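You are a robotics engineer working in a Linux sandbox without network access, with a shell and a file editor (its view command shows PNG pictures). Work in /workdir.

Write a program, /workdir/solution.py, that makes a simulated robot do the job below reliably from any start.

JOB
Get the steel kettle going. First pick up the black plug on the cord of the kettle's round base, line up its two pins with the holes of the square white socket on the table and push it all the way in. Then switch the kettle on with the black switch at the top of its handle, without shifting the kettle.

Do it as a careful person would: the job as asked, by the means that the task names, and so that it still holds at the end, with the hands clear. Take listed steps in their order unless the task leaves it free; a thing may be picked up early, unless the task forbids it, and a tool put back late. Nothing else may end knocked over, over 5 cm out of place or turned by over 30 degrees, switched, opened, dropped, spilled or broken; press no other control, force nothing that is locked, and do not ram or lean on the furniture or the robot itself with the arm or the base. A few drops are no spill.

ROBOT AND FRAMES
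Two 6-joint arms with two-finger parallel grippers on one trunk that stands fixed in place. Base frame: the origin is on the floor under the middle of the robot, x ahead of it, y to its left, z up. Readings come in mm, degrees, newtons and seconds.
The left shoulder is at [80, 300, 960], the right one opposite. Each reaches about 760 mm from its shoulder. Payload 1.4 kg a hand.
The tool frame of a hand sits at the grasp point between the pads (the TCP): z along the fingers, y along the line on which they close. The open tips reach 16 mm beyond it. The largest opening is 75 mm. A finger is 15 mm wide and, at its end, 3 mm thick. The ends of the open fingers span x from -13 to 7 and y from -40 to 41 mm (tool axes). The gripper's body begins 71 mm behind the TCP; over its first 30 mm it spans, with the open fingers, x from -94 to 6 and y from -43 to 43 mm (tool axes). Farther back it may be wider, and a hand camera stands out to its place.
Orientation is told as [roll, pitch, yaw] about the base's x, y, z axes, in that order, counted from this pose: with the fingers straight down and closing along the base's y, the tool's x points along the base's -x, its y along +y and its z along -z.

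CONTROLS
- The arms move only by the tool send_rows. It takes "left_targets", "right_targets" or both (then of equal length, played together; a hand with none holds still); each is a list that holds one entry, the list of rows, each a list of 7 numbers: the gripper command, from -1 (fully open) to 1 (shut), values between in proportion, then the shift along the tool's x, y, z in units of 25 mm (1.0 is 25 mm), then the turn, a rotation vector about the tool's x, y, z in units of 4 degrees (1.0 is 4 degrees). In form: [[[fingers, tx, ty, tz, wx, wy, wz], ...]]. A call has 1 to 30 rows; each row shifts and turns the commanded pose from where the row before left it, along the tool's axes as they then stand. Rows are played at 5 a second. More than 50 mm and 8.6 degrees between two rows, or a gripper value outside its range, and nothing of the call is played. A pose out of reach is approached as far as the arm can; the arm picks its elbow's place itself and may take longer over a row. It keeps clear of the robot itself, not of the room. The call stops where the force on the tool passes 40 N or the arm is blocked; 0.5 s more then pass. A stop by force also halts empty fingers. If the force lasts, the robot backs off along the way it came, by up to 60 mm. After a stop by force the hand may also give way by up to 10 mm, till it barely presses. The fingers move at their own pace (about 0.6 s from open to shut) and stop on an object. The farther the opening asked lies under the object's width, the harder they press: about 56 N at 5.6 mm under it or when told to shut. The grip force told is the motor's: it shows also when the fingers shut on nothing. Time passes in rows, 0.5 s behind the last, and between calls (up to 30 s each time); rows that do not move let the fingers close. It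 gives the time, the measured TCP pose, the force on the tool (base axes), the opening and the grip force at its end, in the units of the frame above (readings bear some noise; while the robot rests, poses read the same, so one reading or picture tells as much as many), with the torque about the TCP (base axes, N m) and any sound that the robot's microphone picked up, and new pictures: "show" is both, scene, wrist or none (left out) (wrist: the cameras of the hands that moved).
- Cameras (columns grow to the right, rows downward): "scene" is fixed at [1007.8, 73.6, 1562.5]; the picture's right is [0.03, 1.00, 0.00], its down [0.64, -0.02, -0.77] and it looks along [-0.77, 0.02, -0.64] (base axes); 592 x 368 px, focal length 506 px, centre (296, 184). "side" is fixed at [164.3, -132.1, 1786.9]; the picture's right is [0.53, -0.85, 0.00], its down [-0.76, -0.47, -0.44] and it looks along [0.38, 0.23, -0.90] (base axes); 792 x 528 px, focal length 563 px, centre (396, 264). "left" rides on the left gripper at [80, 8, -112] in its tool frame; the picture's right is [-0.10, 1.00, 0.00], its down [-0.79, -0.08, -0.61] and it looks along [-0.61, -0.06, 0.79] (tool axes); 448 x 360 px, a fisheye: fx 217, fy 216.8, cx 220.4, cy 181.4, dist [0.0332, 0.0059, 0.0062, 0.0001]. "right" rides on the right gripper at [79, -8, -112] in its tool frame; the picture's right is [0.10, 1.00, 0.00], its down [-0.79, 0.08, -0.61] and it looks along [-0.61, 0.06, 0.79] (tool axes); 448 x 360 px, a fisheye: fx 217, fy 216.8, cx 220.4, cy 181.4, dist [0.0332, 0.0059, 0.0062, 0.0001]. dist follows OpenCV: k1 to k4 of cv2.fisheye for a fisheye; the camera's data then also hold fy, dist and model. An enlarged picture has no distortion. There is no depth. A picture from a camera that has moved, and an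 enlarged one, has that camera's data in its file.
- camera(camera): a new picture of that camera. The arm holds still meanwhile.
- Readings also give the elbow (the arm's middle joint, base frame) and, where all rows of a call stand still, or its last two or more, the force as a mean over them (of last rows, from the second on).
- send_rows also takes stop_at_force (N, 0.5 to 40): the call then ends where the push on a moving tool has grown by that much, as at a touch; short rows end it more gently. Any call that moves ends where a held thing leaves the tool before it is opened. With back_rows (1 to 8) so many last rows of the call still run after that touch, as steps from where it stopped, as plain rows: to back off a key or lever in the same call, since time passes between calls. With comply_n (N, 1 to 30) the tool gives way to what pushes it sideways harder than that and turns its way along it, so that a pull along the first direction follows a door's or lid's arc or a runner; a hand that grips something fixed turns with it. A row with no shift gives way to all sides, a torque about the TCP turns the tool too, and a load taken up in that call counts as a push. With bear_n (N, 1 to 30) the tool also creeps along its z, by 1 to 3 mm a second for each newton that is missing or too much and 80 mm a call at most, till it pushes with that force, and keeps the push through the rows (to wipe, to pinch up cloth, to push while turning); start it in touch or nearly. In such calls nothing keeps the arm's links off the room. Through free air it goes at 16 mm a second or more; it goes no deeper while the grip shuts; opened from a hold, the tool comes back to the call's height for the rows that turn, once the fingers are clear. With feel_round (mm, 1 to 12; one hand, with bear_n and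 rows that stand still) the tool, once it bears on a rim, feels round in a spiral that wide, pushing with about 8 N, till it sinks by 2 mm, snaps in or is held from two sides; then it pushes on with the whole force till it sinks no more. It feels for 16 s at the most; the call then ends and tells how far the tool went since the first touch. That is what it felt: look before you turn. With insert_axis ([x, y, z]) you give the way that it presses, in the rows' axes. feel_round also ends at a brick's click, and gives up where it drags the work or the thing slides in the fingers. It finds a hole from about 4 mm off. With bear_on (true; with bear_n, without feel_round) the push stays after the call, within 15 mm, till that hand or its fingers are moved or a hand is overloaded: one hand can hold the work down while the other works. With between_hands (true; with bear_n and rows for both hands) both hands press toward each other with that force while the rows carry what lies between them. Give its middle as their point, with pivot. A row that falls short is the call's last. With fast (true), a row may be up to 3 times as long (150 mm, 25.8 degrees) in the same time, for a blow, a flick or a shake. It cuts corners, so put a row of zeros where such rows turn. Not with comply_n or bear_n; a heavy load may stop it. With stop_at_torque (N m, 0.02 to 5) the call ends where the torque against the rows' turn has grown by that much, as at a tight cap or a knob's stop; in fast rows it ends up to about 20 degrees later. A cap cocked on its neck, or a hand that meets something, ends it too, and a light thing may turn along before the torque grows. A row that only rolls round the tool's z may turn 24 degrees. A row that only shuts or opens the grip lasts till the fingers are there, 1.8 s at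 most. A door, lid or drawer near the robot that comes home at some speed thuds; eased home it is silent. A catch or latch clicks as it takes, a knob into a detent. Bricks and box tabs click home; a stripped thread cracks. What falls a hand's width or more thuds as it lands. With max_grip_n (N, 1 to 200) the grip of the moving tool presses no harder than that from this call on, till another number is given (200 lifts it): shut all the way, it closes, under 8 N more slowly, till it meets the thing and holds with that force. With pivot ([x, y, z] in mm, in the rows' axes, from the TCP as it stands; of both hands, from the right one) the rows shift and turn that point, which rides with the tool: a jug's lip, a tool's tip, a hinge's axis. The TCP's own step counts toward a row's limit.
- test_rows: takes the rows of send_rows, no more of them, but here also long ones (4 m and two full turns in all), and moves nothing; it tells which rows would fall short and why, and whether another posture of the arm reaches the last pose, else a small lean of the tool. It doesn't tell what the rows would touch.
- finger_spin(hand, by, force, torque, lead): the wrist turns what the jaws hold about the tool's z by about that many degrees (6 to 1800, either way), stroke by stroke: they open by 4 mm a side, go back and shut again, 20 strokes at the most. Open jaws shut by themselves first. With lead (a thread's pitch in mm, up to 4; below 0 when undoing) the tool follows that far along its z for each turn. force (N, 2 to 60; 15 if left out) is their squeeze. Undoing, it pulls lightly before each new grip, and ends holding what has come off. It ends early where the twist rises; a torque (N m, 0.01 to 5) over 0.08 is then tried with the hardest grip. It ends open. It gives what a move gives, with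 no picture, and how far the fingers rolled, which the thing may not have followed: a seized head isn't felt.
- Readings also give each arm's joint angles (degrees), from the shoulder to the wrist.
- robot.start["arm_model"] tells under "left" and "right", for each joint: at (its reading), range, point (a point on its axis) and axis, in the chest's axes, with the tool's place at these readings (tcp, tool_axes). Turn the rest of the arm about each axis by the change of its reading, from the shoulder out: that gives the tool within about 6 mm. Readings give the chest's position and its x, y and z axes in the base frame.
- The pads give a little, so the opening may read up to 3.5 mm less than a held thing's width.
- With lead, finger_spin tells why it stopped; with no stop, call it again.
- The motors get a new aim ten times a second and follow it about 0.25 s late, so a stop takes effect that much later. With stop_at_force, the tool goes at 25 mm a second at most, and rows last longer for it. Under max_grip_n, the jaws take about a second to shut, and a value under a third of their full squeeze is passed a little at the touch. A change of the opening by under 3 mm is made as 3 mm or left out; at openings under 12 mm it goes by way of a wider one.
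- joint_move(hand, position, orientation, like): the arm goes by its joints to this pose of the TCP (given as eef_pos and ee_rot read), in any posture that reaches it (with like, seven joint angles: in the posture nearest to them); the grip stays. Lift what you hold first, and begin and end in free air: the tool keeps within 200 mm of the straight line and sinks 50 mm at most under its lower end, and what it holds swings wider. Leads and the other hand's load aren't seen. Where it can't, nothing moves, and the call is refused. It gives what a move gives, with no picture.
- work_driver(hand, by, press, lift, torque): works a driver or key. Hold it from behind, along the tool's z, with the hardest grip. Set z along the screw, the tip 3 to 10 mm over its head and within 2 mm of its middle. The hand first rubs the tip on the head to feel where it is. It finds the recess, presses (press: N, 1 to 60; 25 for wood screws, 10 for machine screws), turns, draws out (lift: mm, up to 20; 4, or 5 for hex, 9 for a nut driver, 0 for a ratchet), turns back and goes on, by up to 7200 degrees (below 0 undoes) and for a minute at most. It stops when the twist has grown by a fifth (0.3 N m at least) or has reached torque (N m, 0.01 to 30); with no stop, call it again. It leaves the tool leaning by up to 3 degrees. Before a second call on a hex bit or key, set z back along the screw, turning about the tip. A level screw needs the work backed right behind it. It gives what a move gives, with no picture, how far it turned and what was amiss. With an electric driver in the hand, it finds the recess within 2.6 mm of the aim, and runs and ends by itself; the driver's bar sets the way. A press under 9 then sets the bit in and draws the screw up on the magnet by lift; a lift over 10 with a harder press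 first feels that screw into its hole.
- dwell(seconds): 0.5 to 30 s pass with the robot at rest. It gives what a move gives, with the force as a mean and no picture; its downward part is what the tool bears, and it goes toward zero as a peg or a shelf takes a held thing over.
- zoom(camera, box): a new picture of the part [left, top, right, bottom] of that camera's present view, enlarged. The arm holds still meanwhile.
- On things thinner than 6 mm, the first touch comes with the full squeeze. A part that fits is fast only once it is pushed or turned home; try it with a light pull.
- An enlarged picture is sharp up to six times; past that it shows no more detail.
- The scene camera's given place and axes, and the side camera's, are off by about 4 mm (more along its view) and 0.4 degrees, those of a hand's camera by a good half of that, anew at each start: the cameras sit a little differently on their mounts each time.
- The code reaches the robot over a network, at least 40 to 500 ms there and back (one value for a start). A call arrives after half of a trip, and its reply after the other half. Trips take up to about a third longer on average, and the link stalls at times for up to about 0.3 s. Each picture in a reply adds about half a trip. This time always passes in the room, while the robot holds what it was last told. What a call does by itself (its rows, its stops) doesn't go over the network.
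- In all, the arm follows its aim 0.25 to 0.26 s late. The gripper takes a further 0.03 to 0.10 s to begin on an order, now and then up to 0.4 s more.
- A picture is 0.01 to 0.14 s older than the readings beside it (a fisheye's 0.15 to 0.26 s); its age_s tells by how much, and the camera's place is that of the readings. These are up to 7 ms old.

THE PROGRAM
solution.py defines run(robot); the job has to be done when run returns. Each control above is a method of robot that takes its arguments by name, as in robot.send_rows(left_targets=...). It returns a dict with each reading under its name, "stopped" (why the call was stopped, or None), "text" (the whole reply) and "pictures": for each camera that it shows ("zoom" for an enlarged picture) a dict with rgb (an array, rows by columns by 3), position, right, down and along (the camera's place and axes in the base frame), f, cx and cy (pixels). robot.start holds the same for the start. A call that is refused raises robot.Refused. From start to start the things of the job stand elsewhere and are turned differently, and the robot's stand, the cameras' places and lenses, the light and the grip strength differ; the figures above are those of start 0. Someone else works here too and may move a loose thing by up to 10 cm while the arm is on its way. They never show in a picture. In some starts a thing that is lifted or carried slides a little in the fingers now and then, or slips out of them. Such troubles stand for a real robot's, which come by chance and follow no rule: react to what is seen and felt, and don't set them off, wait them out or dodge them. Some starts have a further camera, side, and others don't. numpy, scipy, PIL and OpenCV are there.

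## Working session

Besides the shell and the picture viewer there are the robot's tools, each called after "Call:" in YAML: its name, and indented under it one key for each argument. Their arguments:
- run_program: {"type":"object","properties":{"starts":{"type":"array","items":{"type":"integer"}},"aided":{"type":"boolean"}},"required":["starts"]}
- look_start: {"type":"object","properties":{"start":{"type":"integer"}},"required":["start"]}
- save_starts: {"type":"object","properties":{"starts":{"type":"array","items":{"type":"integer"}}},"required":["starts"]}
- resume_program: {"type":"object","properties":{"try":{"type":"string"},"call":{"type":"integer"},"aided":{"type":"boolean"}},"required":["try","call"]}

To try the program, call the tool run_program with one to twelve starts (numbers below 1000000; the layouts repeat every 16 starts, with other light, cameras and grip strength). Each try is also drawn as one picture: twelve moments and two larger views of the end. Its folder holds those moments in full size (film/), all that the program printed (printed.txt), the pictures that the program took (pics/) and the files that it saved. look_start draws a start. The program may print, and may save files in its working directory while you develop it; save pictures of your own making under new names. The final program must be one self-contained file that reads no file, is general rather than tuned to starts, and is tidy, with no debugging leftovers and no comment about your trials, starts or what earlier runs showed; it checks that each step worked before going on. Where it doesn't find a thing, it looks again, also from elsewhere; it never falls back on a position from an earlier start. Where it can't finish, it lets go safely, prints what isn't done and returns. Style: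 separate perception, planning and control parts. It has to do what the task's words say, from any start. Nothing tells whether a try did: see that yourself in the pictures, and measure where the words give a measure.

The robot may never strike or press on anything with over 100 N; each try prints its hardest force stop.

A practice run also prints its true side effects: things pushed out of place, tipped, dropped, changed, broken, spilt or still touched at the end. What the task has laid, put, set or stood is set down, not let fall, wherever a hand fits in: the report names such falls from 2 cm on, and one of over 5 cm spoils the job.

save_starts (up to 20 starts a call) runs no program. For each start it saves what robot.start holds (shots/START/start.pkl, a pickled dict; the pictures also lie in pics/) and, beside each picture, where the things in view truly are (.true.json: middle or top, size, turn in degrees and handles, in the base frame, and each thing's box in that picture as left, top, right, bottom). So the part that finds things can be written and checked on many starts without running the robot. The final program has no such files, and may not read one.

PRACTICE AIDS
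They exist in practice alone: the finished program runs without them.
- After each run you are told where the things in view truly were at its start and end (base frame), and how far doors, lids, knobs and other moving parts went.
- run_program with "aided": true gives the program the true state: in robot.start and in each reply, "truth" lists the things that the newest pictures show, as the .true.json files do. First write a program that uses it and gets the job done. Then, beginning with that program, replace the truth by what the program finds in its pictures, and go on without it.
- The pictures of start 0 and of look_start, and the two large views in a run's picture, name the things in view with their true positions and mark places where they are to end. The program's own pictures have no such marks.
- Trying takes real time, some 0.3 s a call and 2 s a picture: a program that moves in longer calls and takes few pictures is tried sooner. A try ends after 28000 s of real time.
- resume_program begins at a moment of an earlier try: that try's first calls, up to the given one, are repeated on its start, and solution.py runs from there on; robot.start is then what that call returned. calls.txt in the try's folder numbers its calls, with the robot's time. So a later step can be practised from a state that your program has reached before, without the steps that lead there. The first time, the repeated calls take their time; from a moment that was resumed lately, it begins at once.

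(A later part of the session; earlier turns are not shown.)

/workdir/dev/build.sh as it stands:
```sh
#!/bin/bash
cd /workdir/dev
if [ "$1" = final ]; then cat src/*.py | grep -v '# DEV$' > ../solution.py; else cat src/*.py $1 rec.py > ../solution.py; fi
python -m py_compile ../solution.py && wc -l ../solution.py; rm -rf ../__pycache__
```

Call:
run_program:
  starts: [405,406,400,421]
  aided: true

```text
start 405: the program ran to its end; ended at 313 s after 162 calls; force stops 0; side effects: none; picture: runs/027_start405/film.png
truly, at the start (base frame, mm): kettle base plug middle [391.0, 183.0, 741.0], turned 101.0 degrees; socket middle [537.0, -42.0, 746.0], turned -135.0 degrees; kettle switch middle [578.0, 270.0, 922.0], turned to -0.0 degrees (shut 0.0, open 12.0); teaspoon middle [324.0, 284.0, 727.0], turned -129.0 degrees; sponge middle [272.0, 159.0, 736.0]; kettle lid middle [511.0, 338.0, 923.0], turned to -0.0 degrees (shut 0.0, open 85.0); steel kettle middle [524.0, 324.0, 831.0], turned -45.0 degrees; kettle base middle [509.0, 339.0, 733.0], turned -135.0 degrees; kettle base cord middle [483.0, 181.0, 734.0]; small purple bottle cap middle [569.0, 506.0, 786.0], turned -135.0 degrees; small purple bottle middle [569.0, 506.0, 755.0], turned -135.0 degrees; small blue stapler arm middle [704.0, 273.0, 741.0], turned to -0.0 degrees (shut 0.0, open 13.0); small blue stapler middle [704.0, 272.0, 730.0], turned -100.0 degrees; sugar box lid middle [668.0, 81.0, 786.0], turned -127.0 degrees; sugar box middle [668.0, 81.0, 754.0], turned -127.0 degrees
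truly, at the end (base frame, mm): kettle base plug middle [537.0, -43.0, 760.0], turned -135.0 degrees; socket middle [537.0, -42.0, 746.0], turned -135.0 degrees; kettle switch middle [578.0, 271.0, 917.0], turned to 12.0 degrees (shut 0.0, open 12.0); sponge middle [272.0, 159.0, 736.0]; kettle lid middle [511.0, 338.0, 923.0], turned to -0.0 degrees (shut 0.0, open 85.0); teaspoon middle [324.0, 284.0, 727.0], turned -129.0 degrees; kettle base cord middle [511.0, 116.0, 740.0]; steel kettle middle [524.0, 324.0, 831.0], turned -45.0 degrees; kettle base middle [509.0, 339.0, 733.0], turned -135.0 degrees
truly, parts that move: kettle switch turns from 0 (shut) to 12 (open) degrees: -0 at the start, -0 to 12 on the way, 12 at the end; kettle lid turns from 0 (shut) to 85 (open) degrees: -0 at the start, -0 to -0 on the way, -0 at the end; small blue stapler arm turns from 0 (shut) to 13 (open) degrees: -0 at the start, -0 to -0 on the way, -0 at the end

start 406: the program ran to its end; ended at 233 s after 144 calls; force stops 0; side effects: none; picture: runs/027_start406/film.png
truly, at the start (base frame, mm): kettle base plug middle [425.0, -21.0, 741.0], turned 83.0 degrees; socket middle [502.0, -78.0, 746.0], turned -135.0 degrees; kettle switch middle [543.0, 235.0, 922.0], turned to -0.0 degrees (shut 0.0, open 12.0); kettle lid middle [476.0, 303.0, 923.0], turned to -0.0 degrees (shut 0.0, open 85.0); teaspoon middle [288.0, 249.0, 727.0], turned -129.0 degrees; steel kettle middle [489.0, 289.0, 831.0], turned -45.0 degrees; kettle base middle [474.0, 304.0, 733.0], turned -135.0 degrees; sponge middle [237.0, 124.0, 736.0]; small purple bottle cap middle [534.0, 470.0, 786.0], turned -135.0 degrees; kettle base cord middle [475.0, 98.0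, 731.0]; small purple bottle middle [534.0, 470.0, 755.0], turned -135.0 degrees; small blue stapler arm middle [668.0, 237.0, 741.0], turned to -0.0 degrees (shut 0.0, open 13.0); small blue stapler middle [668.0, 237.0, 730.0], turned -100.0 degrees; sugar box lid middle [633.0, 46.0, 786.0], turned -127.0 degrees; sugar box middle [633.0, 46.0, 754.0], turned -127.0 degrees
truly, at the end (base frame, mm): kettle base plug middle [502.0, -78.0, 760.0], turned -135.0 degrees; socket middle [502.0, -78.0, 746.0], turned -135.0 degrees; kettle switch middle [542.0, 235.0, 917.0], turned to 12.0 degrees (shut 0.0, open 12.0); kettle lid middle [476.0, 303.0, 923.0], turned to -0.0 degrees (shut 0.0, open 85.0); sponge middle [237.0, 124.0, 736.0]; teaspoon middle [288.0, 249.0, 727.0], turned -129.0 degrees; kettle base cord middle [450.0, 71.0, 738.0]; steel kettle middle [489.0, 289.0, 831.0], turned -45.0 degrees; kettle base middle [474.0, 304.0, 733.0], turned -135.0 degrees; sugar box lid middle [633.0, 46.0, 786.0], turned -127.0 degrees; sugar box middle [633.0, 46.0, 754.0], turned -127.0 degrees
truly, parts that move: kettle switch turns from 0 (shut) to 12 (open) degrees: -0 at the start, -0 to 12 on the way, 12 at the end; kettle lid turns from 0 (shut) to 85 (open) degrees: -0 at the start, -0 to -0 on the way, -0 at the end; small blue stapler arm turns from 0 (shut) to 13 (open) degrees: -0 at the start, -0 to -0 on the way, -0 at the end

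start 400: the program ran to its end; ended at 218 s after 139 calls; force stops 0; side effects: none; picture: runs/027_start400/film.png
truly, at the start (base frame, mm): kettle base plug middle [430.0, 157.0, 741.0], turned 32.0 degrees; socket middle [502.0, -78.0, 746.0], turned -135.0 degrees; kettle switch middle [543.0, 235.0, 922.0], turned to -0.0 degrees (shut 0.0, open 12.0); kettle lid middle [476.0, 303.0, 923.0], turned to -0.0 degrees (shut 0.0, open 85.0); teaspoon middle [288.0, 249.0, 727.0], turned -129.0 degrees; steel kettle middle [489.0, 289.0, 831.0], turned -45.0 degrees; kettle base middle [474.0, 304.0, 733.0], turned -135.0 degrees; sponge middle [237.0, 124.0, 736.0]; kettle base cord middle [465.0, 129.0, 740.0]; small purple bottle cap middle [534.0, 470.0, 786.0], turned -135.0 degrees; small purple bottle middle [534.0, 470.0, 755.0], turned -135.0 degrees; small blue stapler arm middle [668.0, 237.0, 741.0], turned to -0.0 degrees (shut 0.0, open 13.0); small blue stapler middle [668.0, 237.0, 730.0], turned -100.0 degrees; sugar box lid middle [633.0, 46.0, 786.0], turned -127.0 degrees; sugar box middle [633.0, 46.0, 754.0], turned -127.0 degrees
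truly, at the end (base frame, mm): kettle base plug middle [502.0, -78.0, 760.0], turned -135.0 degrees; socket middle [502.0, -78.0, 746.0], turned -135.0 degrees; kettle switch middle [543.0, 235.0, 917.0], turned to 12.0 degrees (shut 0.0, open 12.0); kettle lid middle [476.0, 302.0, 923.0], turned to -0.0 degrees (shut 0.0, open 85.0); sponge middle [237.0, 124.0, 736.0]; teaspoon middle [288.0, 249.0, 727.0], turned -129.0 degrees; kettle base cord middle [453.0, 69.0, 739.0]; steel kettle middle [489.0, 288.0, 831.0], turned -44.0 degrees; kettle base middle [474.0, 303.0, 733.0], turned -134.0 degrees; sugar box lid middle [633.0, 46.0, 786.0], turned -127.0 degrees; sugar box middle [633.0, 46.0, 754.0], turned -127.0 degrees
truly, parts that move: kettle switch turns from 0 (shut) to 12 (open) degrees: -0 at the start, -0 to 12 on the way, 12 at the end; kettle lid turns from 0 (shut) to 85 (open) degrees: -0 at the start, -0 to -0 on the way, -0 at the end; small blue stapler arm turns from 0 (shut) to 13 (open) degrees: -0 at the start, -0 to -0 on the way, -0 at the end

start 421: the program ran to its end; ended at 271 s after 159 calls; force stops 0; side effects: none; picture: runs/027_start421/film.png
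truly, at the start (base frame, mm): kettle base plug middle [391.0, 183.0, 741.0], turned 101.0 degrees; socket middle [537.0, -42.0, 746.0], turned -135.0 degrees; kettle switch middle [578.0, 270.0, 922.0], turned to -0.0 degrees (shut 0.0, open 12.0); teaspoon middle [324.0, 284.0, 727.0], turned -129.0 degrees; sponge middle [272.0, 159.0, 736.0]; kettle lid middle [511.0, 338.0, 923.0], turned to -0.0 degrees (shut 0.0, open 85.0); steel kettle middle [524.0, 324.0, 831.0], turned -45.0 degrees; kettle base middle [509.0, 339.0, 733.0], turned -135.0 degrees; kettle base cord middle [483.0, 181.0, 734.0]; small purple bottle cap middle [569.0, 506.0, 786.0], turned -135.0 degrees; small purple bottle middle [569.0, 506.0, 755.0], turned -135.0 degrees; small blue stapler arm middle [704.0, 273.0, 741.0], turned to -0.0 degrees (shut 0.0, open 13.0); small blue stapler middle [704.0, 272.0, 730.0], turned -100.0 degrees; sugar box lid middle [668.0, 81.0, 786.0], turned -127.0 degrees; sugar box middle [668.0, 81.0, 754.0], turned -127.0 degrees
truly, at the end (base frame, mm): kettle base plug middle [537.0, -42.0, 760.0], turned -135.0 degrees; socket middle [537.0, -42.0, 746.0], turned -135.0 degrees; kettle switch middle [578.0, 271.0, 917.0], turned to 12.0 degrees (shut 0.0, open 12.0); sponge middle [272.0, 159.0, 736.0]; kettle lid middle [511.0, 338.0, 923.0], turned to -0.0 degrees (shut 0.0, open 85.0); teaspoon middle [324.0, 284.0, 727.0], turned -129.0 degrees; kettle base cord middle [511.0, 116.0, 740.0]; steel kettle middle [524.0, 324.0, 831.0], turned -45.0 degrees; kettle base middle [509.0, 339.0, 733.0], turned -135.0 degrees
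truly, parts that move: kettle switch turns from 0 (shut) to 12 (open) degrees: -0 at the start, -0 to 12 on the way, 12 at the end; kettle lid turns from 0 (shut) to 85 (open) degrees: -0 at the start, -0 to -0 on the way, -0 at the end; small blue stapler arm turns from 0 (shut) to 13 (open) degrees: -0 at the start, -0 to -0 on the way, -0 at the end
```

```bash
cd /workdir/dev && python sm.py '027_*'
```

```text
027_start400 | cal 4 | cal 7 | cand T v0.82 v0.88 v0.92 | [42]G -48 lean 33 tilt 1 cord -58 | held 52.9 | carried 135 | pecks 6 | push 20 snap sight [0.7 0.6 -19.7] [0.2 0.1 -0. ] | inspect 0.9 [0. 0.1 -0. ] | land [1.1 0. -1.1] | press 9 | [137]DONE | cpu 21.084080731
027_start405 | cal 7 | cal 10 | cand T v0.86 v0.92 | [44]G -180 lean 24 tilt 2 cord 13 | held 35.2 | carried 55 | cand T v0.92 v0.9 | [80]G 0 lean 30 tilt 2 cord 55 | held 35.2 | carried 136 | pecks 2 | push 20 snap sight [0. 1.2 -20. ] [0.5 0.4 -0.3] | inspect 0.91 [-0.3 0.7 -1.1] | land [0.5 0.5 -0.7] | press 11 | [160]DONE | cpu 24.168287891
027_start406 | cal 4 | cal 7 | cand T v0.93 v0.92 | [38]G 48 lean 39 tilt 2 cord -7 | held 52.9 | [49]X stopped in row 6 (left hand): the held thing left the tool; the commanded pose is now the measured one. | cand T v0.94 v0.93 | [67]G 48 lean 33 tilt 4 cord -9 | held 52.9 | carried 135 | pecks 1 | push 20 snap sight [0.5 -0.3 -18.8] [0.3 -0. 0.6] | inspect 0.93 [-0. -0.2 0.2] | land [1.2 0.5 -1.6] | press 9 | [142]DONE | cpu 21.667811803
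027_start421 | cal 6 | cal 9 | cand T v0.84 v0.92 | [42]G -180 lean 24 tilt 2 cord 13 | held 35.5 | carried 55 | cand T v0.93 v0.88 | [78]G 0 lean 30 tilt 3 cord 56 | held 35.3 | carried 136 | pecks 1 | push 20 snap sight [-0.2 0.7 -19.6] [0.3 0.6 0.4] | inspect 0.9 [-0.1 -0.3 0.4] | land [1.5 -0.5 -1. ] | press 9 | [157]DONE | cpu 29.795200192
```

View /workdir/runs/027_start405/film.png

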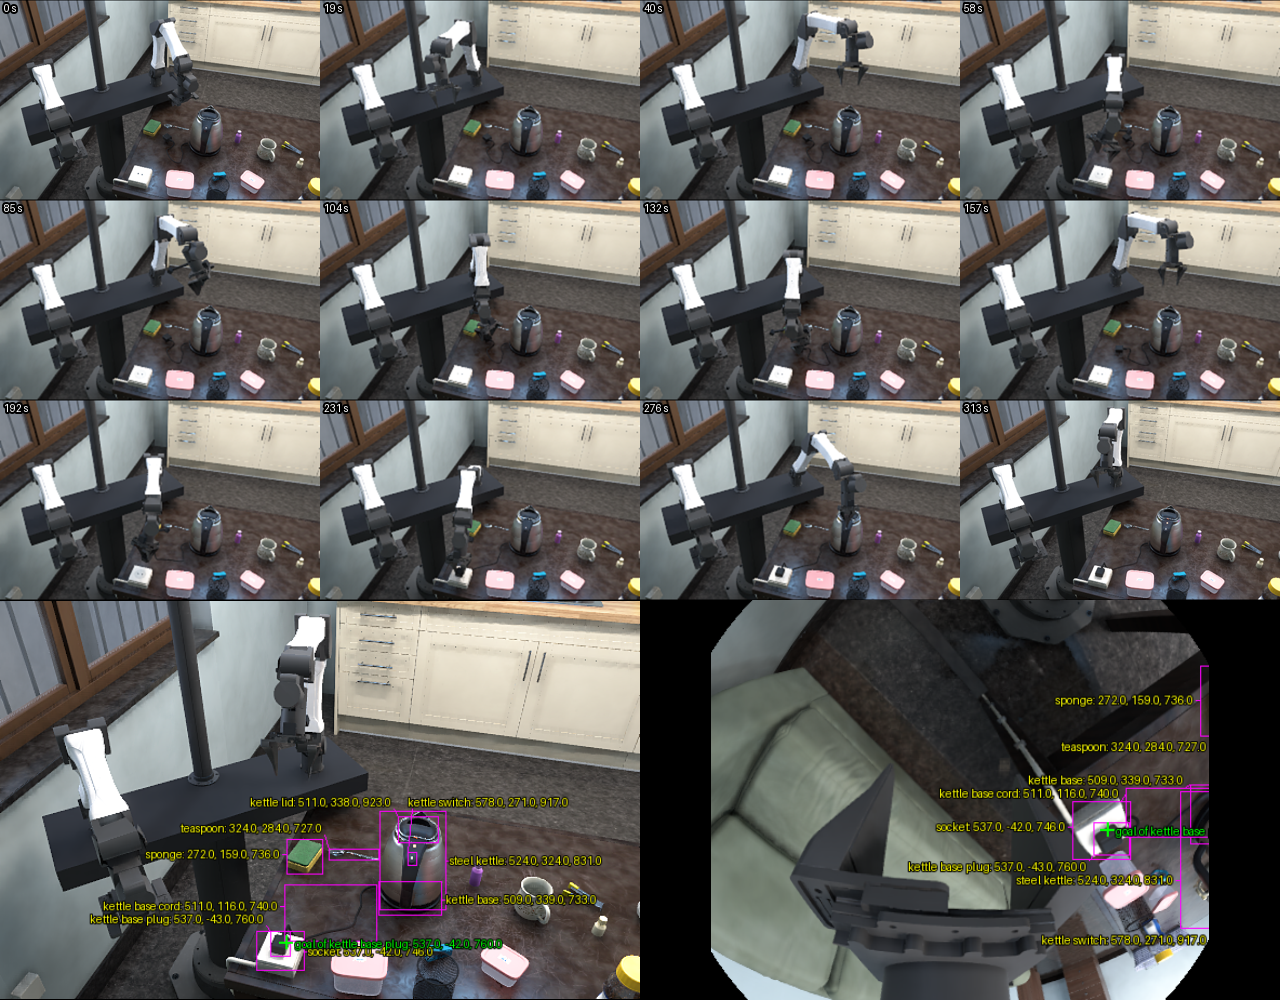

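```bash
cd /workdir/dev && cp -r src src_027 && ./build.sh final && python lint.py && grep -n -i "truth\|DEV\|TAG\[\|EXTRA\|open(" ../solution.py; md5sum ../solution.py
```

```text
1720 ../solution.py
unused []
undefined set()
1067 46 print(f"{step} broke off: {failure}.")
1715 61 print("The plug is in and the kettle's lamp is lit.")
1717 49 print(f"Not done: {undone} ({failure}).")
849:        extra = [p for t in (0, 0.33, 0.67, 1) for p in self.raised(start + t * (goal - start))]
850:        nodes = [start, goal] + [p for p in extra if self.clearance(p, opening)[0] > gap]
7f758c78873950fffe1f868d82463dac  ../solution.py
```

Call:
run_program:
  starts: [1008,1025,1042,1059,1076,1093,1110,1127]

```text
start 1008: the program ran to its end; ended at 189 s after 117 calls; force stops 0; side effects: none; picture: runs/028_start1008/film.png
truly, at the start (base frame, mm): kettle base plug middle [430.0, 157.0, 741.0], turned 32.0 degrees; socket middle [502.0, -78.0, 746.0], turned -135.0 degrees; kettle switch middle [543.0, 235.0, 922.0], turned to -0.0 degrees (shut 0.0, open 12.0); kettle lid middle [476.0, 303.0, 923.0], turned to -0.0 degrees (shut 0.0, open 85.0); teaspoon middle [288.0, 249.0, 727.0], turned -129.0 degrees; steel kettle middle [489.0, 289.0, 831.0], turned -45.0 degrees; kettle base middle [474.0, 304.0, 733.0], turned -135.0 degrees; sponge middle [237.0, 124.0, 736.0]; kettle base cord middle [465.0, 129.0, 740.0]; small purple bottle cap middle [534.0, 470.0, 786.0], turned -135.0 degrees; small purple bottle middle [534.0, 470.0, 755.0], turned -135.0 degrees; small blue stapler arm middle [668.0, 237.0, 741.0], turned to -0.0 degrees (shut 0.0, open 13.0); small blue stapler middle [668.0, 237.0, 730.0], turned -100.0 degrees; sugar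 box lid middle [633.0, 46.0, 786.0], turned -127.0 degrees; sugar box middle [633.0, 46.0, 754.0], turned -127.0 degrees
truly, at the end (base frame, mm): kettle base plug middle [502.0, -78.0, 760.0], turned -135.0 degrees; socket middle [502.0, -78.0, 746.0], turned -135.0 degrees; kettle switch middle [543.0, 235.0, 917.0], turned to 12.0 degrees (shut 0.0, open 12.0); kettle lid middle [476.0, 302.0, 923.0], turned to -0.0 degrees (shut 0.0, open 85.0); sponge middle [237.0, 124.0, 736.0]; teaspoon middle [288.0, 249.0, 727.0], turned -129.0 degrees; kettle base cord middle [453.0, 69.0, 741.0]; steel kettle middle [489.0, 288.0, 831.0], turned -44.0 degrees; kettle base middle [474.0, 303.0, 733.0], turned -134.0 degrees; sugar box lid middle [633.0, 46.0, 786.0], turned -127.0 degrees; sugar box middle [633.0, 46.0, 754.0], turned -127.0 degrees
truly, parts that move: kettle switch turns from 0 (shut) to 12 (open) degrees: -0 at the start, -0 to 12 on the way, 12 at the end; kettle lid turns from 0 (shut) to 85 (open) degrees: -0 at the start, -0 to -0 on the way, -0 at the end; small blue stapler arm turns from 0 (shut) to 13 (open) degrees: -0 at the start, -0 to -0 on the way, -0 at the end
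The plug is in and the kettle's lamp is lit.

start 1025: the program ran to its end; ended at 182 s after 115 calls; force stops 0; side effects: none; picture: runs/028_start1025/film.png
truly, at the start (base frame, mm): kettle base plug middle [284.0, 132.0, 741.0], turned -74.0 degrees; socket middle [431.0, -7.0, 746.0], turned -135.0 degrees; kettle switch middle [472.0, 305.0, 922.0], turned to -0.0 degrees (shut 0.0, open 12.0); steel kettle middle [418.0, 359.0, 831.0], turned -45.0 degrees; kettle lid middle [405.0, 374.0, 923.0], turned to -0.0 degrees (shut 0.0, open 85.0); small blue stapler arm middle [598.0, 308.0, 741.0], turned to -0.0 degrees (shut 0.0, open 13.0); small blue stapler middle [598.0, 308.0, 730.0], turned -100.0 degrees; kettle base middle [403.0, 375.0, 733.0], turned -135.0 degrees; sugar box lid middle [562.0, 117.0, 786.0], turned -127.0 degrees; black mesh pen cup middle [675.0, 230.0, 769.0], turned -135.0 degrees; sugar box middle [562.0, 117.0, 754.0], turned -127.0 degrees; kettle base cord middle [331.0, 175.0, 730.0]; small pink-lidded box lid middle [700.0, 403.0, 761.0], turned -163.0 degrees; small purple bottle cap middle [463.0, 541.0, 786.0], turned -135.0 degrees; small pink-lidded box middle [700.0, 403.0, 741.0], turned -163.0 degrees; small purple bottle middle [463.0, 541.0, 755.0], turned -135.0 degrees
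truly, at the end (base frame, mm): kettle base plug middle [431.0, -7.0, 760.0], turned -135.0 degrees; socket middle [431.0, -7.0, 746.0], turned -135.0 degrees; kettle switch middle [472.0, 306.0, 917.0], turned to 12.0 degrees (shut 0.0, open 12.0); kettle lid middle [405.0, 373.0, 923.0], turned to -0.0 degrees (shut 0.0, open 85.0); kettle base cord middle [398.0, 147.0, 732.0]; sponge middle [166.0, 194.0, 736.0]; steel kettle middle [419.0, 359.0, 831.0], turned -45.0 degrees; sugar box lid middle [562.0, 117.0, 786.0], turned -127.0 degrees; teaspoon middle [218.0, 320.0, 727.0], turned -129.0 degrees; sugar box middle [562.0, 117.0, 754.0], turned -127.0 degrees; kettle base middle [403.0, 374.0, 733.0], turned -135.0 degrees; small blue stapler arm middle [598.0, 308.0, 741.0], turned to -0.0 degrees (shut 0.0, open 13.0)
truly, parts that move: kettle switch turns from 0 (shut) to 12 (open) degrees: -0 at the start, -0 to 12 on the way, 12 at the end; kettle lid turns from 0 (shut) to 85 (open) degrees: -0 at the start, -0 to -0 on the way, -0 at the end; small blue stapler arm turns from 0 (shut) to 13 (open) degrees: -0 at the start, -0 to -0 on the way, -0 at the end
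The plug is in and the kettle's lamp is lit.

start 1042: the program ran to its end; ended at 181 s after 114 calls; force stops 0; side effects: none; picture: runs/028_start1042/film.png
truly, at the start (base frame, mm): kettle base plug middle [422.0, 160.0, 741.0], turned -39.0 degrees; socket middle [467.0, 28.0, 746.0], turned -135.0 degrees; kettle switch middle [508.0, 341.0, 922.0], turned to -0.0 degrees (shut 0.0, open 12.0); kettle lid middle [440.0, 409.0, 923.0], turned to -0.0 degrees (shut 0.0, open 85.0); teaspoon middle [253.0, 355.0, 727.0], turned -129.0 degrees; steel kettle middle [454.0, 395.0, 831.0], turned -45.0 degrees; sponge middle [202.0, 230.0, 736.0]; kettle base cord middle [419.0, 195.0, 730.0]; kettle base middle [438.0, 410.0, 733.0], turned -135.0 degrees; sugar box lid middle [598.0, 152.0, 786.0], turned -127.0 degrees; small purple bottle cap middle [499.0, 576.0, 786.0], turned -135.0 degrees; sugar box middle [598.0, 152.0, 754.0], turned -127.0 degrees; small blue stapler arm middle [633.0, 343.0, 741.0], turned to -0.0 degrees (shut 0.0, open 13.0); small purple bottle middle [499.0, 576.0, 755.0], turned -135.0 degrees; small blue stapler middle [633.0, 343.0, 730.0], turned -100.0 degrees; black mesh pen cup middle [711.0, 265.0, 769.0], turned -135.0 degrees
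truly, at the end (base frame, mm): kettle base plug middle [467.0, 28.0, 760.0], turned -135.0 degrees; socket middle [467.0, 28.0, 746.0], turned -135.0 degrees; kettle switch middle [507.0, 342.0, 917.0], turned to 12.0 degrees (shut 0.0, open 12.0); kettle base cord middle [415.0, 173.0, 734.0]; sponge middle [202.0, 230.0, 736.0]; kettle lid middle [440.0, 409.0, 923.0], turned to -0.0 degrees (shut 0.0, open 85.0); teaspoon middle [253.0, 355.0, 727.0], turned -129.0 degrees; sugar box lid middle [598.0, 152.0, 786.0], turned -127.0 degrees; steel kettle middle [454.0, 394.0, 831.0], turned -45.0 degrees; sugar box middle [598.0, 152.0, 754.0], turned -127.0 degrees; kettle base middle [438.0, 410.0, 733.0], turned -135.0 degrees
truly, parts that move: kettle switch turns from 0 (shut) to 12 (open) degrees: -0 at the start, -0 to 12 on the way, 12 at the end; kettle lid turns from 0 (shut) to 85 (open) degrees: -0 at the start, -0 to -0 on the way, -0 at the end; small blue stapler arm turns from 0 (shut) to 13 (open) degrees: -0 at the start, -0 to -0 on the way, -0 at the end
The plug is in and the kettle's lamp is lit.

start 1059: the program ran to its end; ended at 209 s after 126 calls; force stops 0; side effects: none; picture: runs/028_start1059/film.png
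truly, at the start (base frame, mm): kettle base plug middle [282.0, 186.0, 741.0], turned 64.0 degrees; socket middle [431.0, -7.0, 746.0], turned -135.0 degrees; kettle switch middle [472.0, 305.0, 922.0], turned to -0.0 degrees (shut 0.0, open 12.0); kettle lid middle [405.0, 374.0, 923.0], turned to -0.0 degrees (shut 0.0, open 85.0); steel kettle middle [418.0, 359.0, 831.0], turned -45.0 degrees; small blue stapler arm middle [598.0, 308.0, 741.0], turned to -0.0 degrees (shut 0.0, open 13.0); kettle base middle [403.0, 375.0, 733.0], turned -135.0 degrees; small blue stapler middle [598.0, 308.0, 730.0], turned -100.0 degrees; sugar box lid middle [562.0, 117.0, 786.0], turned -127.0 degrees; kettle base cord middle [368.0, 184.0, 735.0]; black mesh pen cup middle [675.0, 230.0, 769.0], turned -135.0 degrees; sugar box middle [562.0, 117.0, 754.0], turned -127.0 degrees; small purple bottle cap middle [463.0, 541.0, 786.0], turned -135.0 degrees; small pink-lidded box lid middle [700.0, 403.0, 761.0], turned -163.0 degrees; small pink-lidded box middle [700.0, 403.0, 741.0], turned -163.0 degrees; small purple bottle middle [463.0, 541.0, 755.0], turned -135.0 degrees
truly, at the end (base frame, mm): kettle base plug middle [431.0, -7.0, 760.0], turned -135.0 degrees; socket middle [431.0, -7.0, 746.0], turned -135.0 degrees; kettle switch middle [472.0, 306.0, 917.0], turned to 12.0 degrees (shut 0.0, open 12.0); kettle lid middle [405.0, 373.0, 923.0], turned to -0.0 degrees (shut 0.0, open 85.0); kettle base cord middle [379.0, 140.0, 739.0]; sponge middle [166.0, 194.0, 736.0]; steel kettle middle [419.0, 359.0, 831.0], turned -45.0 degrees; sugar box lid middle [562.0, 117.0, 786.0], turned -127.0 degrees; teaspoon middle [218.0, 320.0, 727.0], turned -129.0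 degrees; sugar box middle [562.0, 117.0, 754.0], turned -127.0 degrees; kettle base middle [403.0, 374.0, 733.0], turned -135.0 degrees; small blue stapler arm middle [598.0, 308.0, 741.0], turned to -0.0 degrees (shut 0.0, open 13.0)
truly, parts that move: kettle switch turns from 0 (shut) to 12 (open) degrees: -0 at the start, -0 to 12 on the way, 12 at the end; kettle lid turns from 0 (shut) to 85 (open) degrees: -0 at the start, -0 to -0 on the way, -0 at the end; small blue stapler arm turns from 0 (shut) to 13 (open) degrees: -0 at the start, -0 to -0 on the way, -0 at the end
The plug is in and the kettle's lamp is lit.

start 1076: the program ran to its end; ended at 223 s after 127 calls; force stops 0; side effects: none; picture: runs/028_start1076/film.png
truly, at the start (base frame, mm): kettle base plug middle [357.0, 206.0, 741.0], turned 25.0 degrees; socket middle [467.0, -42.0, 746.0], turned -135.0 degrees; kettle switch middle [508.0, 270.0, 922.0], turned to -0.0 degrees (shut 0.0, open 12.0); kettle lid middle [440.0, 338.0, 923.0], turned to -0.0 degrees (shut 0.0, open 85.0); steel kettle middle [454.0, 324.0, 831.0], turned -45.0 degrees; teaspoon middle [253.0, 284.0, 727.0], turned -129.0 degrees; kettle base middle [438.0, 339.0, 733.0], turned -135.0 degrees; kettle base cord middle [396.0, 160.0, 733.0]; sponge middle [202.0, 159.0, 736.0]; small purple bottle cap middle [499.0, 506.0, 786.0], turned -135.0 degrees; small purple bottle middle [499.0, 506.0, 755.0], turned -135.0 degrees; small blue stapler arm middle [633.0, 273.0, 741.0], turned to -0.0 degrees (shut 0.0, open 13.0); small blue stapler middle [633.0, 272.0, 730.0], turned -100.0 degrees; sugar box lid middle [598.0, 81.0, 786.0], turned -127.0 degrees; sugar box middle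 [598.0, 81.0, 754.0], turned -127.0 degrees; black mesh pen cup middle [711.0, 194.0, 769.0], turned -135.0 degrees
truly, at the end (base frame, mm): kettle base plug middle [467.0, -43.0, 760.0], turned -135.0 degrees; socket middle [467.0, -42.0, 746.0], turned -135.0 degrees; kettle switch middle [508.0, 271.0, 917.0], turned to 12.0 degrees (shut 0.0, open 12.0); kettle lid middle [441.0, 338.0, 923.0], turned to -0.0 degrees (shut 0.0, open 85.0); sponge middle [202.0, 159.0, 736.0]; kettle base cord middle [414.0, 105.0, 741.0]; teaspoon middle [253.0, 284.0, 727.0], turned -129.0 degrees; steel kettle middle [454.0, 323.0, 831.0], turned -44.0 degrees; kettle base middle [439.0, 339.0, 733.0], turned -134.0 degrees; sugar box lid middle [598.0, 81.0, 786.0], turned -127.0 degrees; sugar box middle [598.0, 81.0, 754.0], turned -127.0 degrees
truly, parts that move: kettle switch turns from 0 (shut) to 12 (open) degrees: -0 at the start, -0 to 12 on the way, 12 at the end; kettle lid turns from 0 (shut) to 85 (open) degrees: -0 at the start, -0 to -0 on the way, -0 at the end; small blue stapler arm turns from 0 (shut) to 13 (open) degrees: -0 at the start, -0 to -0 on the way, -0 at the end
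The plug is in and the kettle's lamp is lit.

start 1093: the program ran to its end; ended at 267 s after 161 calls; force stops 0; side effects: none; picture: runs/028_start1093/film.png
truly, at the start (base frame, mm): kettle base plug middle [391.0, 183.0, 741.0], turned 101.0 degrees; socket middle [537.0, -42.0, 746.0], turned -135.0 degrees; kettle switch middle [578.0, 270.0, 922.0], turned to -0.0 degrees (shut 0.0, open 12.0); teaspoon middle [324.0, 284.0, 727.0], turned -129.0 degrees; sponge middle [272.0, 159.0, 736.0]; kettle lid middle [511.0, 338.0, 923.0], turned to -0.0 degrees (shut 0.0, open 85.0); steel kettle middle [524.0, 324.0, 831.0], turned -45.0 degrees; kettle base middle [509.0, 339.0, 733.0], turned -135.0 degrees; kettle base cord middle [483.0, 181.0, 734.0]; small purple bottle cap middle [569.0, 506.0, 786.0], turned -135.0 degrees; small purple bottle middle [569.0, 506.0, 755.0], turned -135.0 degrees; small blue stapler arm middle [704.0, 273.0, 741.0], turned to -0.0 degrees (shut 0.0, open 13.0); small blue stapler middle [704.0, 272.0, 730.0], turned -100.0 degrees; sugar box lid middle [668.0, 81.0, 786.0], turned -127.0 degrees; sugar box middle [668.0, 81.0, 754.0], turned -127.0 degrees
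truly, at the end (base frame, mm): kettle base plug middle [537.0, -42.0, 760.0], turned -135.0 degrees; socket middle [537.0, -42.0, 746.0], turned -135.0 degrees; kettle switch middle [578.0, 271.0, 917.0], turned to 12.0 degrees (shut 0.0, open 12.0); sponge middle [272.0, 159.0, 736.0]; kettle lid middle [511.0, 338.0, 923.0], turned to -0.0 degrees (shut 0.0, open 85.0); teaspoon middle [324.0, 284.0, 727.0], turned -129.0 degrees; kettle base cord middle [511.0, 116.0, 740.0]; steel kettle middle [524.0, 324.0, 831.0], turned -45.0 degrees; kettle base middle [509.0, 339.0, 733.0], turned -135.0 degrees
truly, parts that move: kettle switch turns from 0 (shut) to 12 (open) degrees: -0 at the start, -0 to 12 on the way, 12 at the end; kettle lid turns from 0 (shut) to 85 (open) degrees: -0 at the start, -0 to -0 on the way, -0 at the end; small blue stapler arm turns from 0 (shut) to 13 (open) degrees: -0 at the start, -0 to -0 on the way, -0 at the end
The plug is in and the kettle's lamp is lit.

start 1110: the program ran to its end; ended at 203 s after 118 calls; force stops 0; side effects: none; picture: runs/028_start1110/film.png
truly, at the start (base frame, mm): kettle base plug middle [425.0, -21.0, 741.0], turned 83.0 degrees; socket middle [502.0, -78.0, 746.0], turned -135.0 degrees; kettle switch middle [543.0, 235.0, 922.0], turned to -0.0 degrees (shut 0.0, open 12.0); kettle lid middle [476.0, 303.0, 923.0], turned to -0.0 degrees (shut 0.0, open 85.0); teaspoon middle [288.0, 249.0, 727.0], turned -129.0 degrees; steel kettle middle [489.0, 289.0, 831.0], turned -45.0 degrees; kettle base middle [474.0, 304.0, 733.0], turned -135.0 degrees; sponge middle [237.0, 124.0, 736.0]; small purple bottle cap middle [534.0, 470.0, 786.0], turned -135.0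 degrees; kettle base cord middle [475.0, 98.0, 731.0]; small purple bottle middle [534.0, 470.0, 755.0], turned -135.0 degrees; small blue stapler arm middle [668.0, 237.0, 741.0], turned to -0.0 degrees (shut 0.0, open 13.0); small blue stapler middle [668.0, 237.0, 730.0], turned -100.0 degrees; sugar box lid middle [633.0, 46.0, 786.0], turned -127.0 degrees; sugar box middle [633.0, 46.0, 754.0], turned -127.0 degrees
truly, at the end (base frame, mm): kettle base plug middle [502.0, -78.0, 760.0], turned -135.0 degrees; socket middle [502.0, -78.0, 746.0], turned -135.0 degrees; kettle switch middle [542.0, 235.0, 917.0], turned to 12.0 degrees (shut 0.0, open 12.0); kettle lid middle [476.0, 303.0, 923.0], turned to -0.0 degrees (shut 0.0, open 85.0); sponge middle [237.0, 124.0, 736.0]; teaspoon middle [288.0, 249.0, 727.0], turned -129.0 degrees; steel kettle middle [489.0, 289.0, 831.0], turned -45.0 degrees; kettle base cord middle [451.0, 72.0, 738.0]; kettle base middle [474.0, 304.0, 733.0], turned -135.0 degrees; sugar box lid middle [633.0, 46.0, 786.0], turned -127.0 degrees; sugar box middle [633.0, 46.0, 754.0], turned -127.0 degrees
truly, parts that move: kettle switch turns from 0 (shut) to 12 (open) degrees: -0 at the start, -0 to 12 on the way, 12 at the end; kettle lid turns from 0 (shut) to 85 (open) degrees: -0 at the start, -0 to -0 on the way, -0 at the end; small blue stapler arm turns from 0 (shut) to 13 (open) degrees: -0 at the start, -0 to -0 on the way, -0 at the end
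The plug is in and the kettle's lamp is lit.

start 1127: the program ran to its end; ended at 211 s after 119 calls; force stops 0; side effects: none; picture: runs/028_start1127/film.png
truly, at the start (base frame, mm): kettle base plug middle [415.0, 187.0, 741.0], turned -131.0 degrees; socket middle [467.0, -42.0, 746.0], turned -135.0 degrees; kettle switch middle [508.0, 270.0, 922.0], turned to -0.0 degrees (shut 0.0, open 12.0); kettle lid middle [440.0, 338.0, 923.0], turned to -0.0 degrees (shut 0.0, open 85.0); steel kettle middle [454.0, 324.0, 831.0], turned -45.0 degrees; teaspoon middle [253.0, 284.0, 727.0], turned -129.0 degrees; kettle base middle [438.0, 339.0, 733.0], turned -135.0 degrees; kettle base cord middle [405.0, 190.0, 729.0]; sponge middle [202.0, 159.0, 736.0]; small purple bottle cap middle [499.0, 506.0, 786.0], turned -135.0 degrees; small purple bottle middle [499.0, 506.0, 755.0], turned -135.0 degrees; small blue stapler arm middle [633.0, 273.0, 741.0], turned to -0.0 degrees (shut 0.0, open 13.0); small blue stapler middle [633.0, 272.0, 730.0], turned -100.0 degrees; sugar box lid middle [598.0, 81.0, 786.0], turned -127.0 degrees; sugar box middle [598.0, 81.0, 754.0], turned -127.0 degrees; black mesh pen cup middle [711.0, 194.0, 769.0], turned -135.0 degrees
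truly, at the end (base frame, mm): kettle base plug middle [467.0, -43.0, 760.0], turned -135.0 degrees; socket middle [467.0, -42.0, 746.0], turned -135.0 degrees; kettle switch middle [507.0, 271.0, 917.0], turned to 12.0 degrees (shut 0.0, open 12.0); kettle lid middle [440.0, 338.0, 923.0], turned to -0.0 degrees (shut 0.0, open 85.0); sponge middle [202.0, 159.0, 736.0]; kettle base cord middle [422.0, 106.0, 733.0]; steel kettle middle [454.0, 324.0, 831.0], turned -45.0 degrees; teaspoon middle [253.0, 284.0, 727.0], turned -129.0 degrees; sugar box lid middle [598.0, 81.0, 786.0], turned -127.0 degrees; kettle base middle [438.0, 339.0, 733.0], turned -135.0 degrees; sugar box middle [598.0, 81.0, 754.0], turned -127.0 degrees
truly, parts that move: kettle switch turns from 0 (shut) to 12 (open) degrees: -0 at the start, -0 to 12 on the way, 12 at the end; kettle lid turns from 0 (shut) to 85 (open) degrees: -0 at the start, -0 to -0 on the way, -0 at the end; small blue stapler arm turns from 0 (shut) to 13 (open) degrees: -0 at the start, -0 to -0 on the way, -0 at the end
The plug is in and the kettle's lamp is lit.
```

```bash
cd /workdir && md5sum solution.py && ls runs | tail -3 && ls runs/028_start1093
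```

```text
7f758c78873950fffe1f868d82463dac  solution.py
028_start1093
028_start1110
028_start1127
calls.txt
film
film.png
pics
printed.txt
solution.py
```

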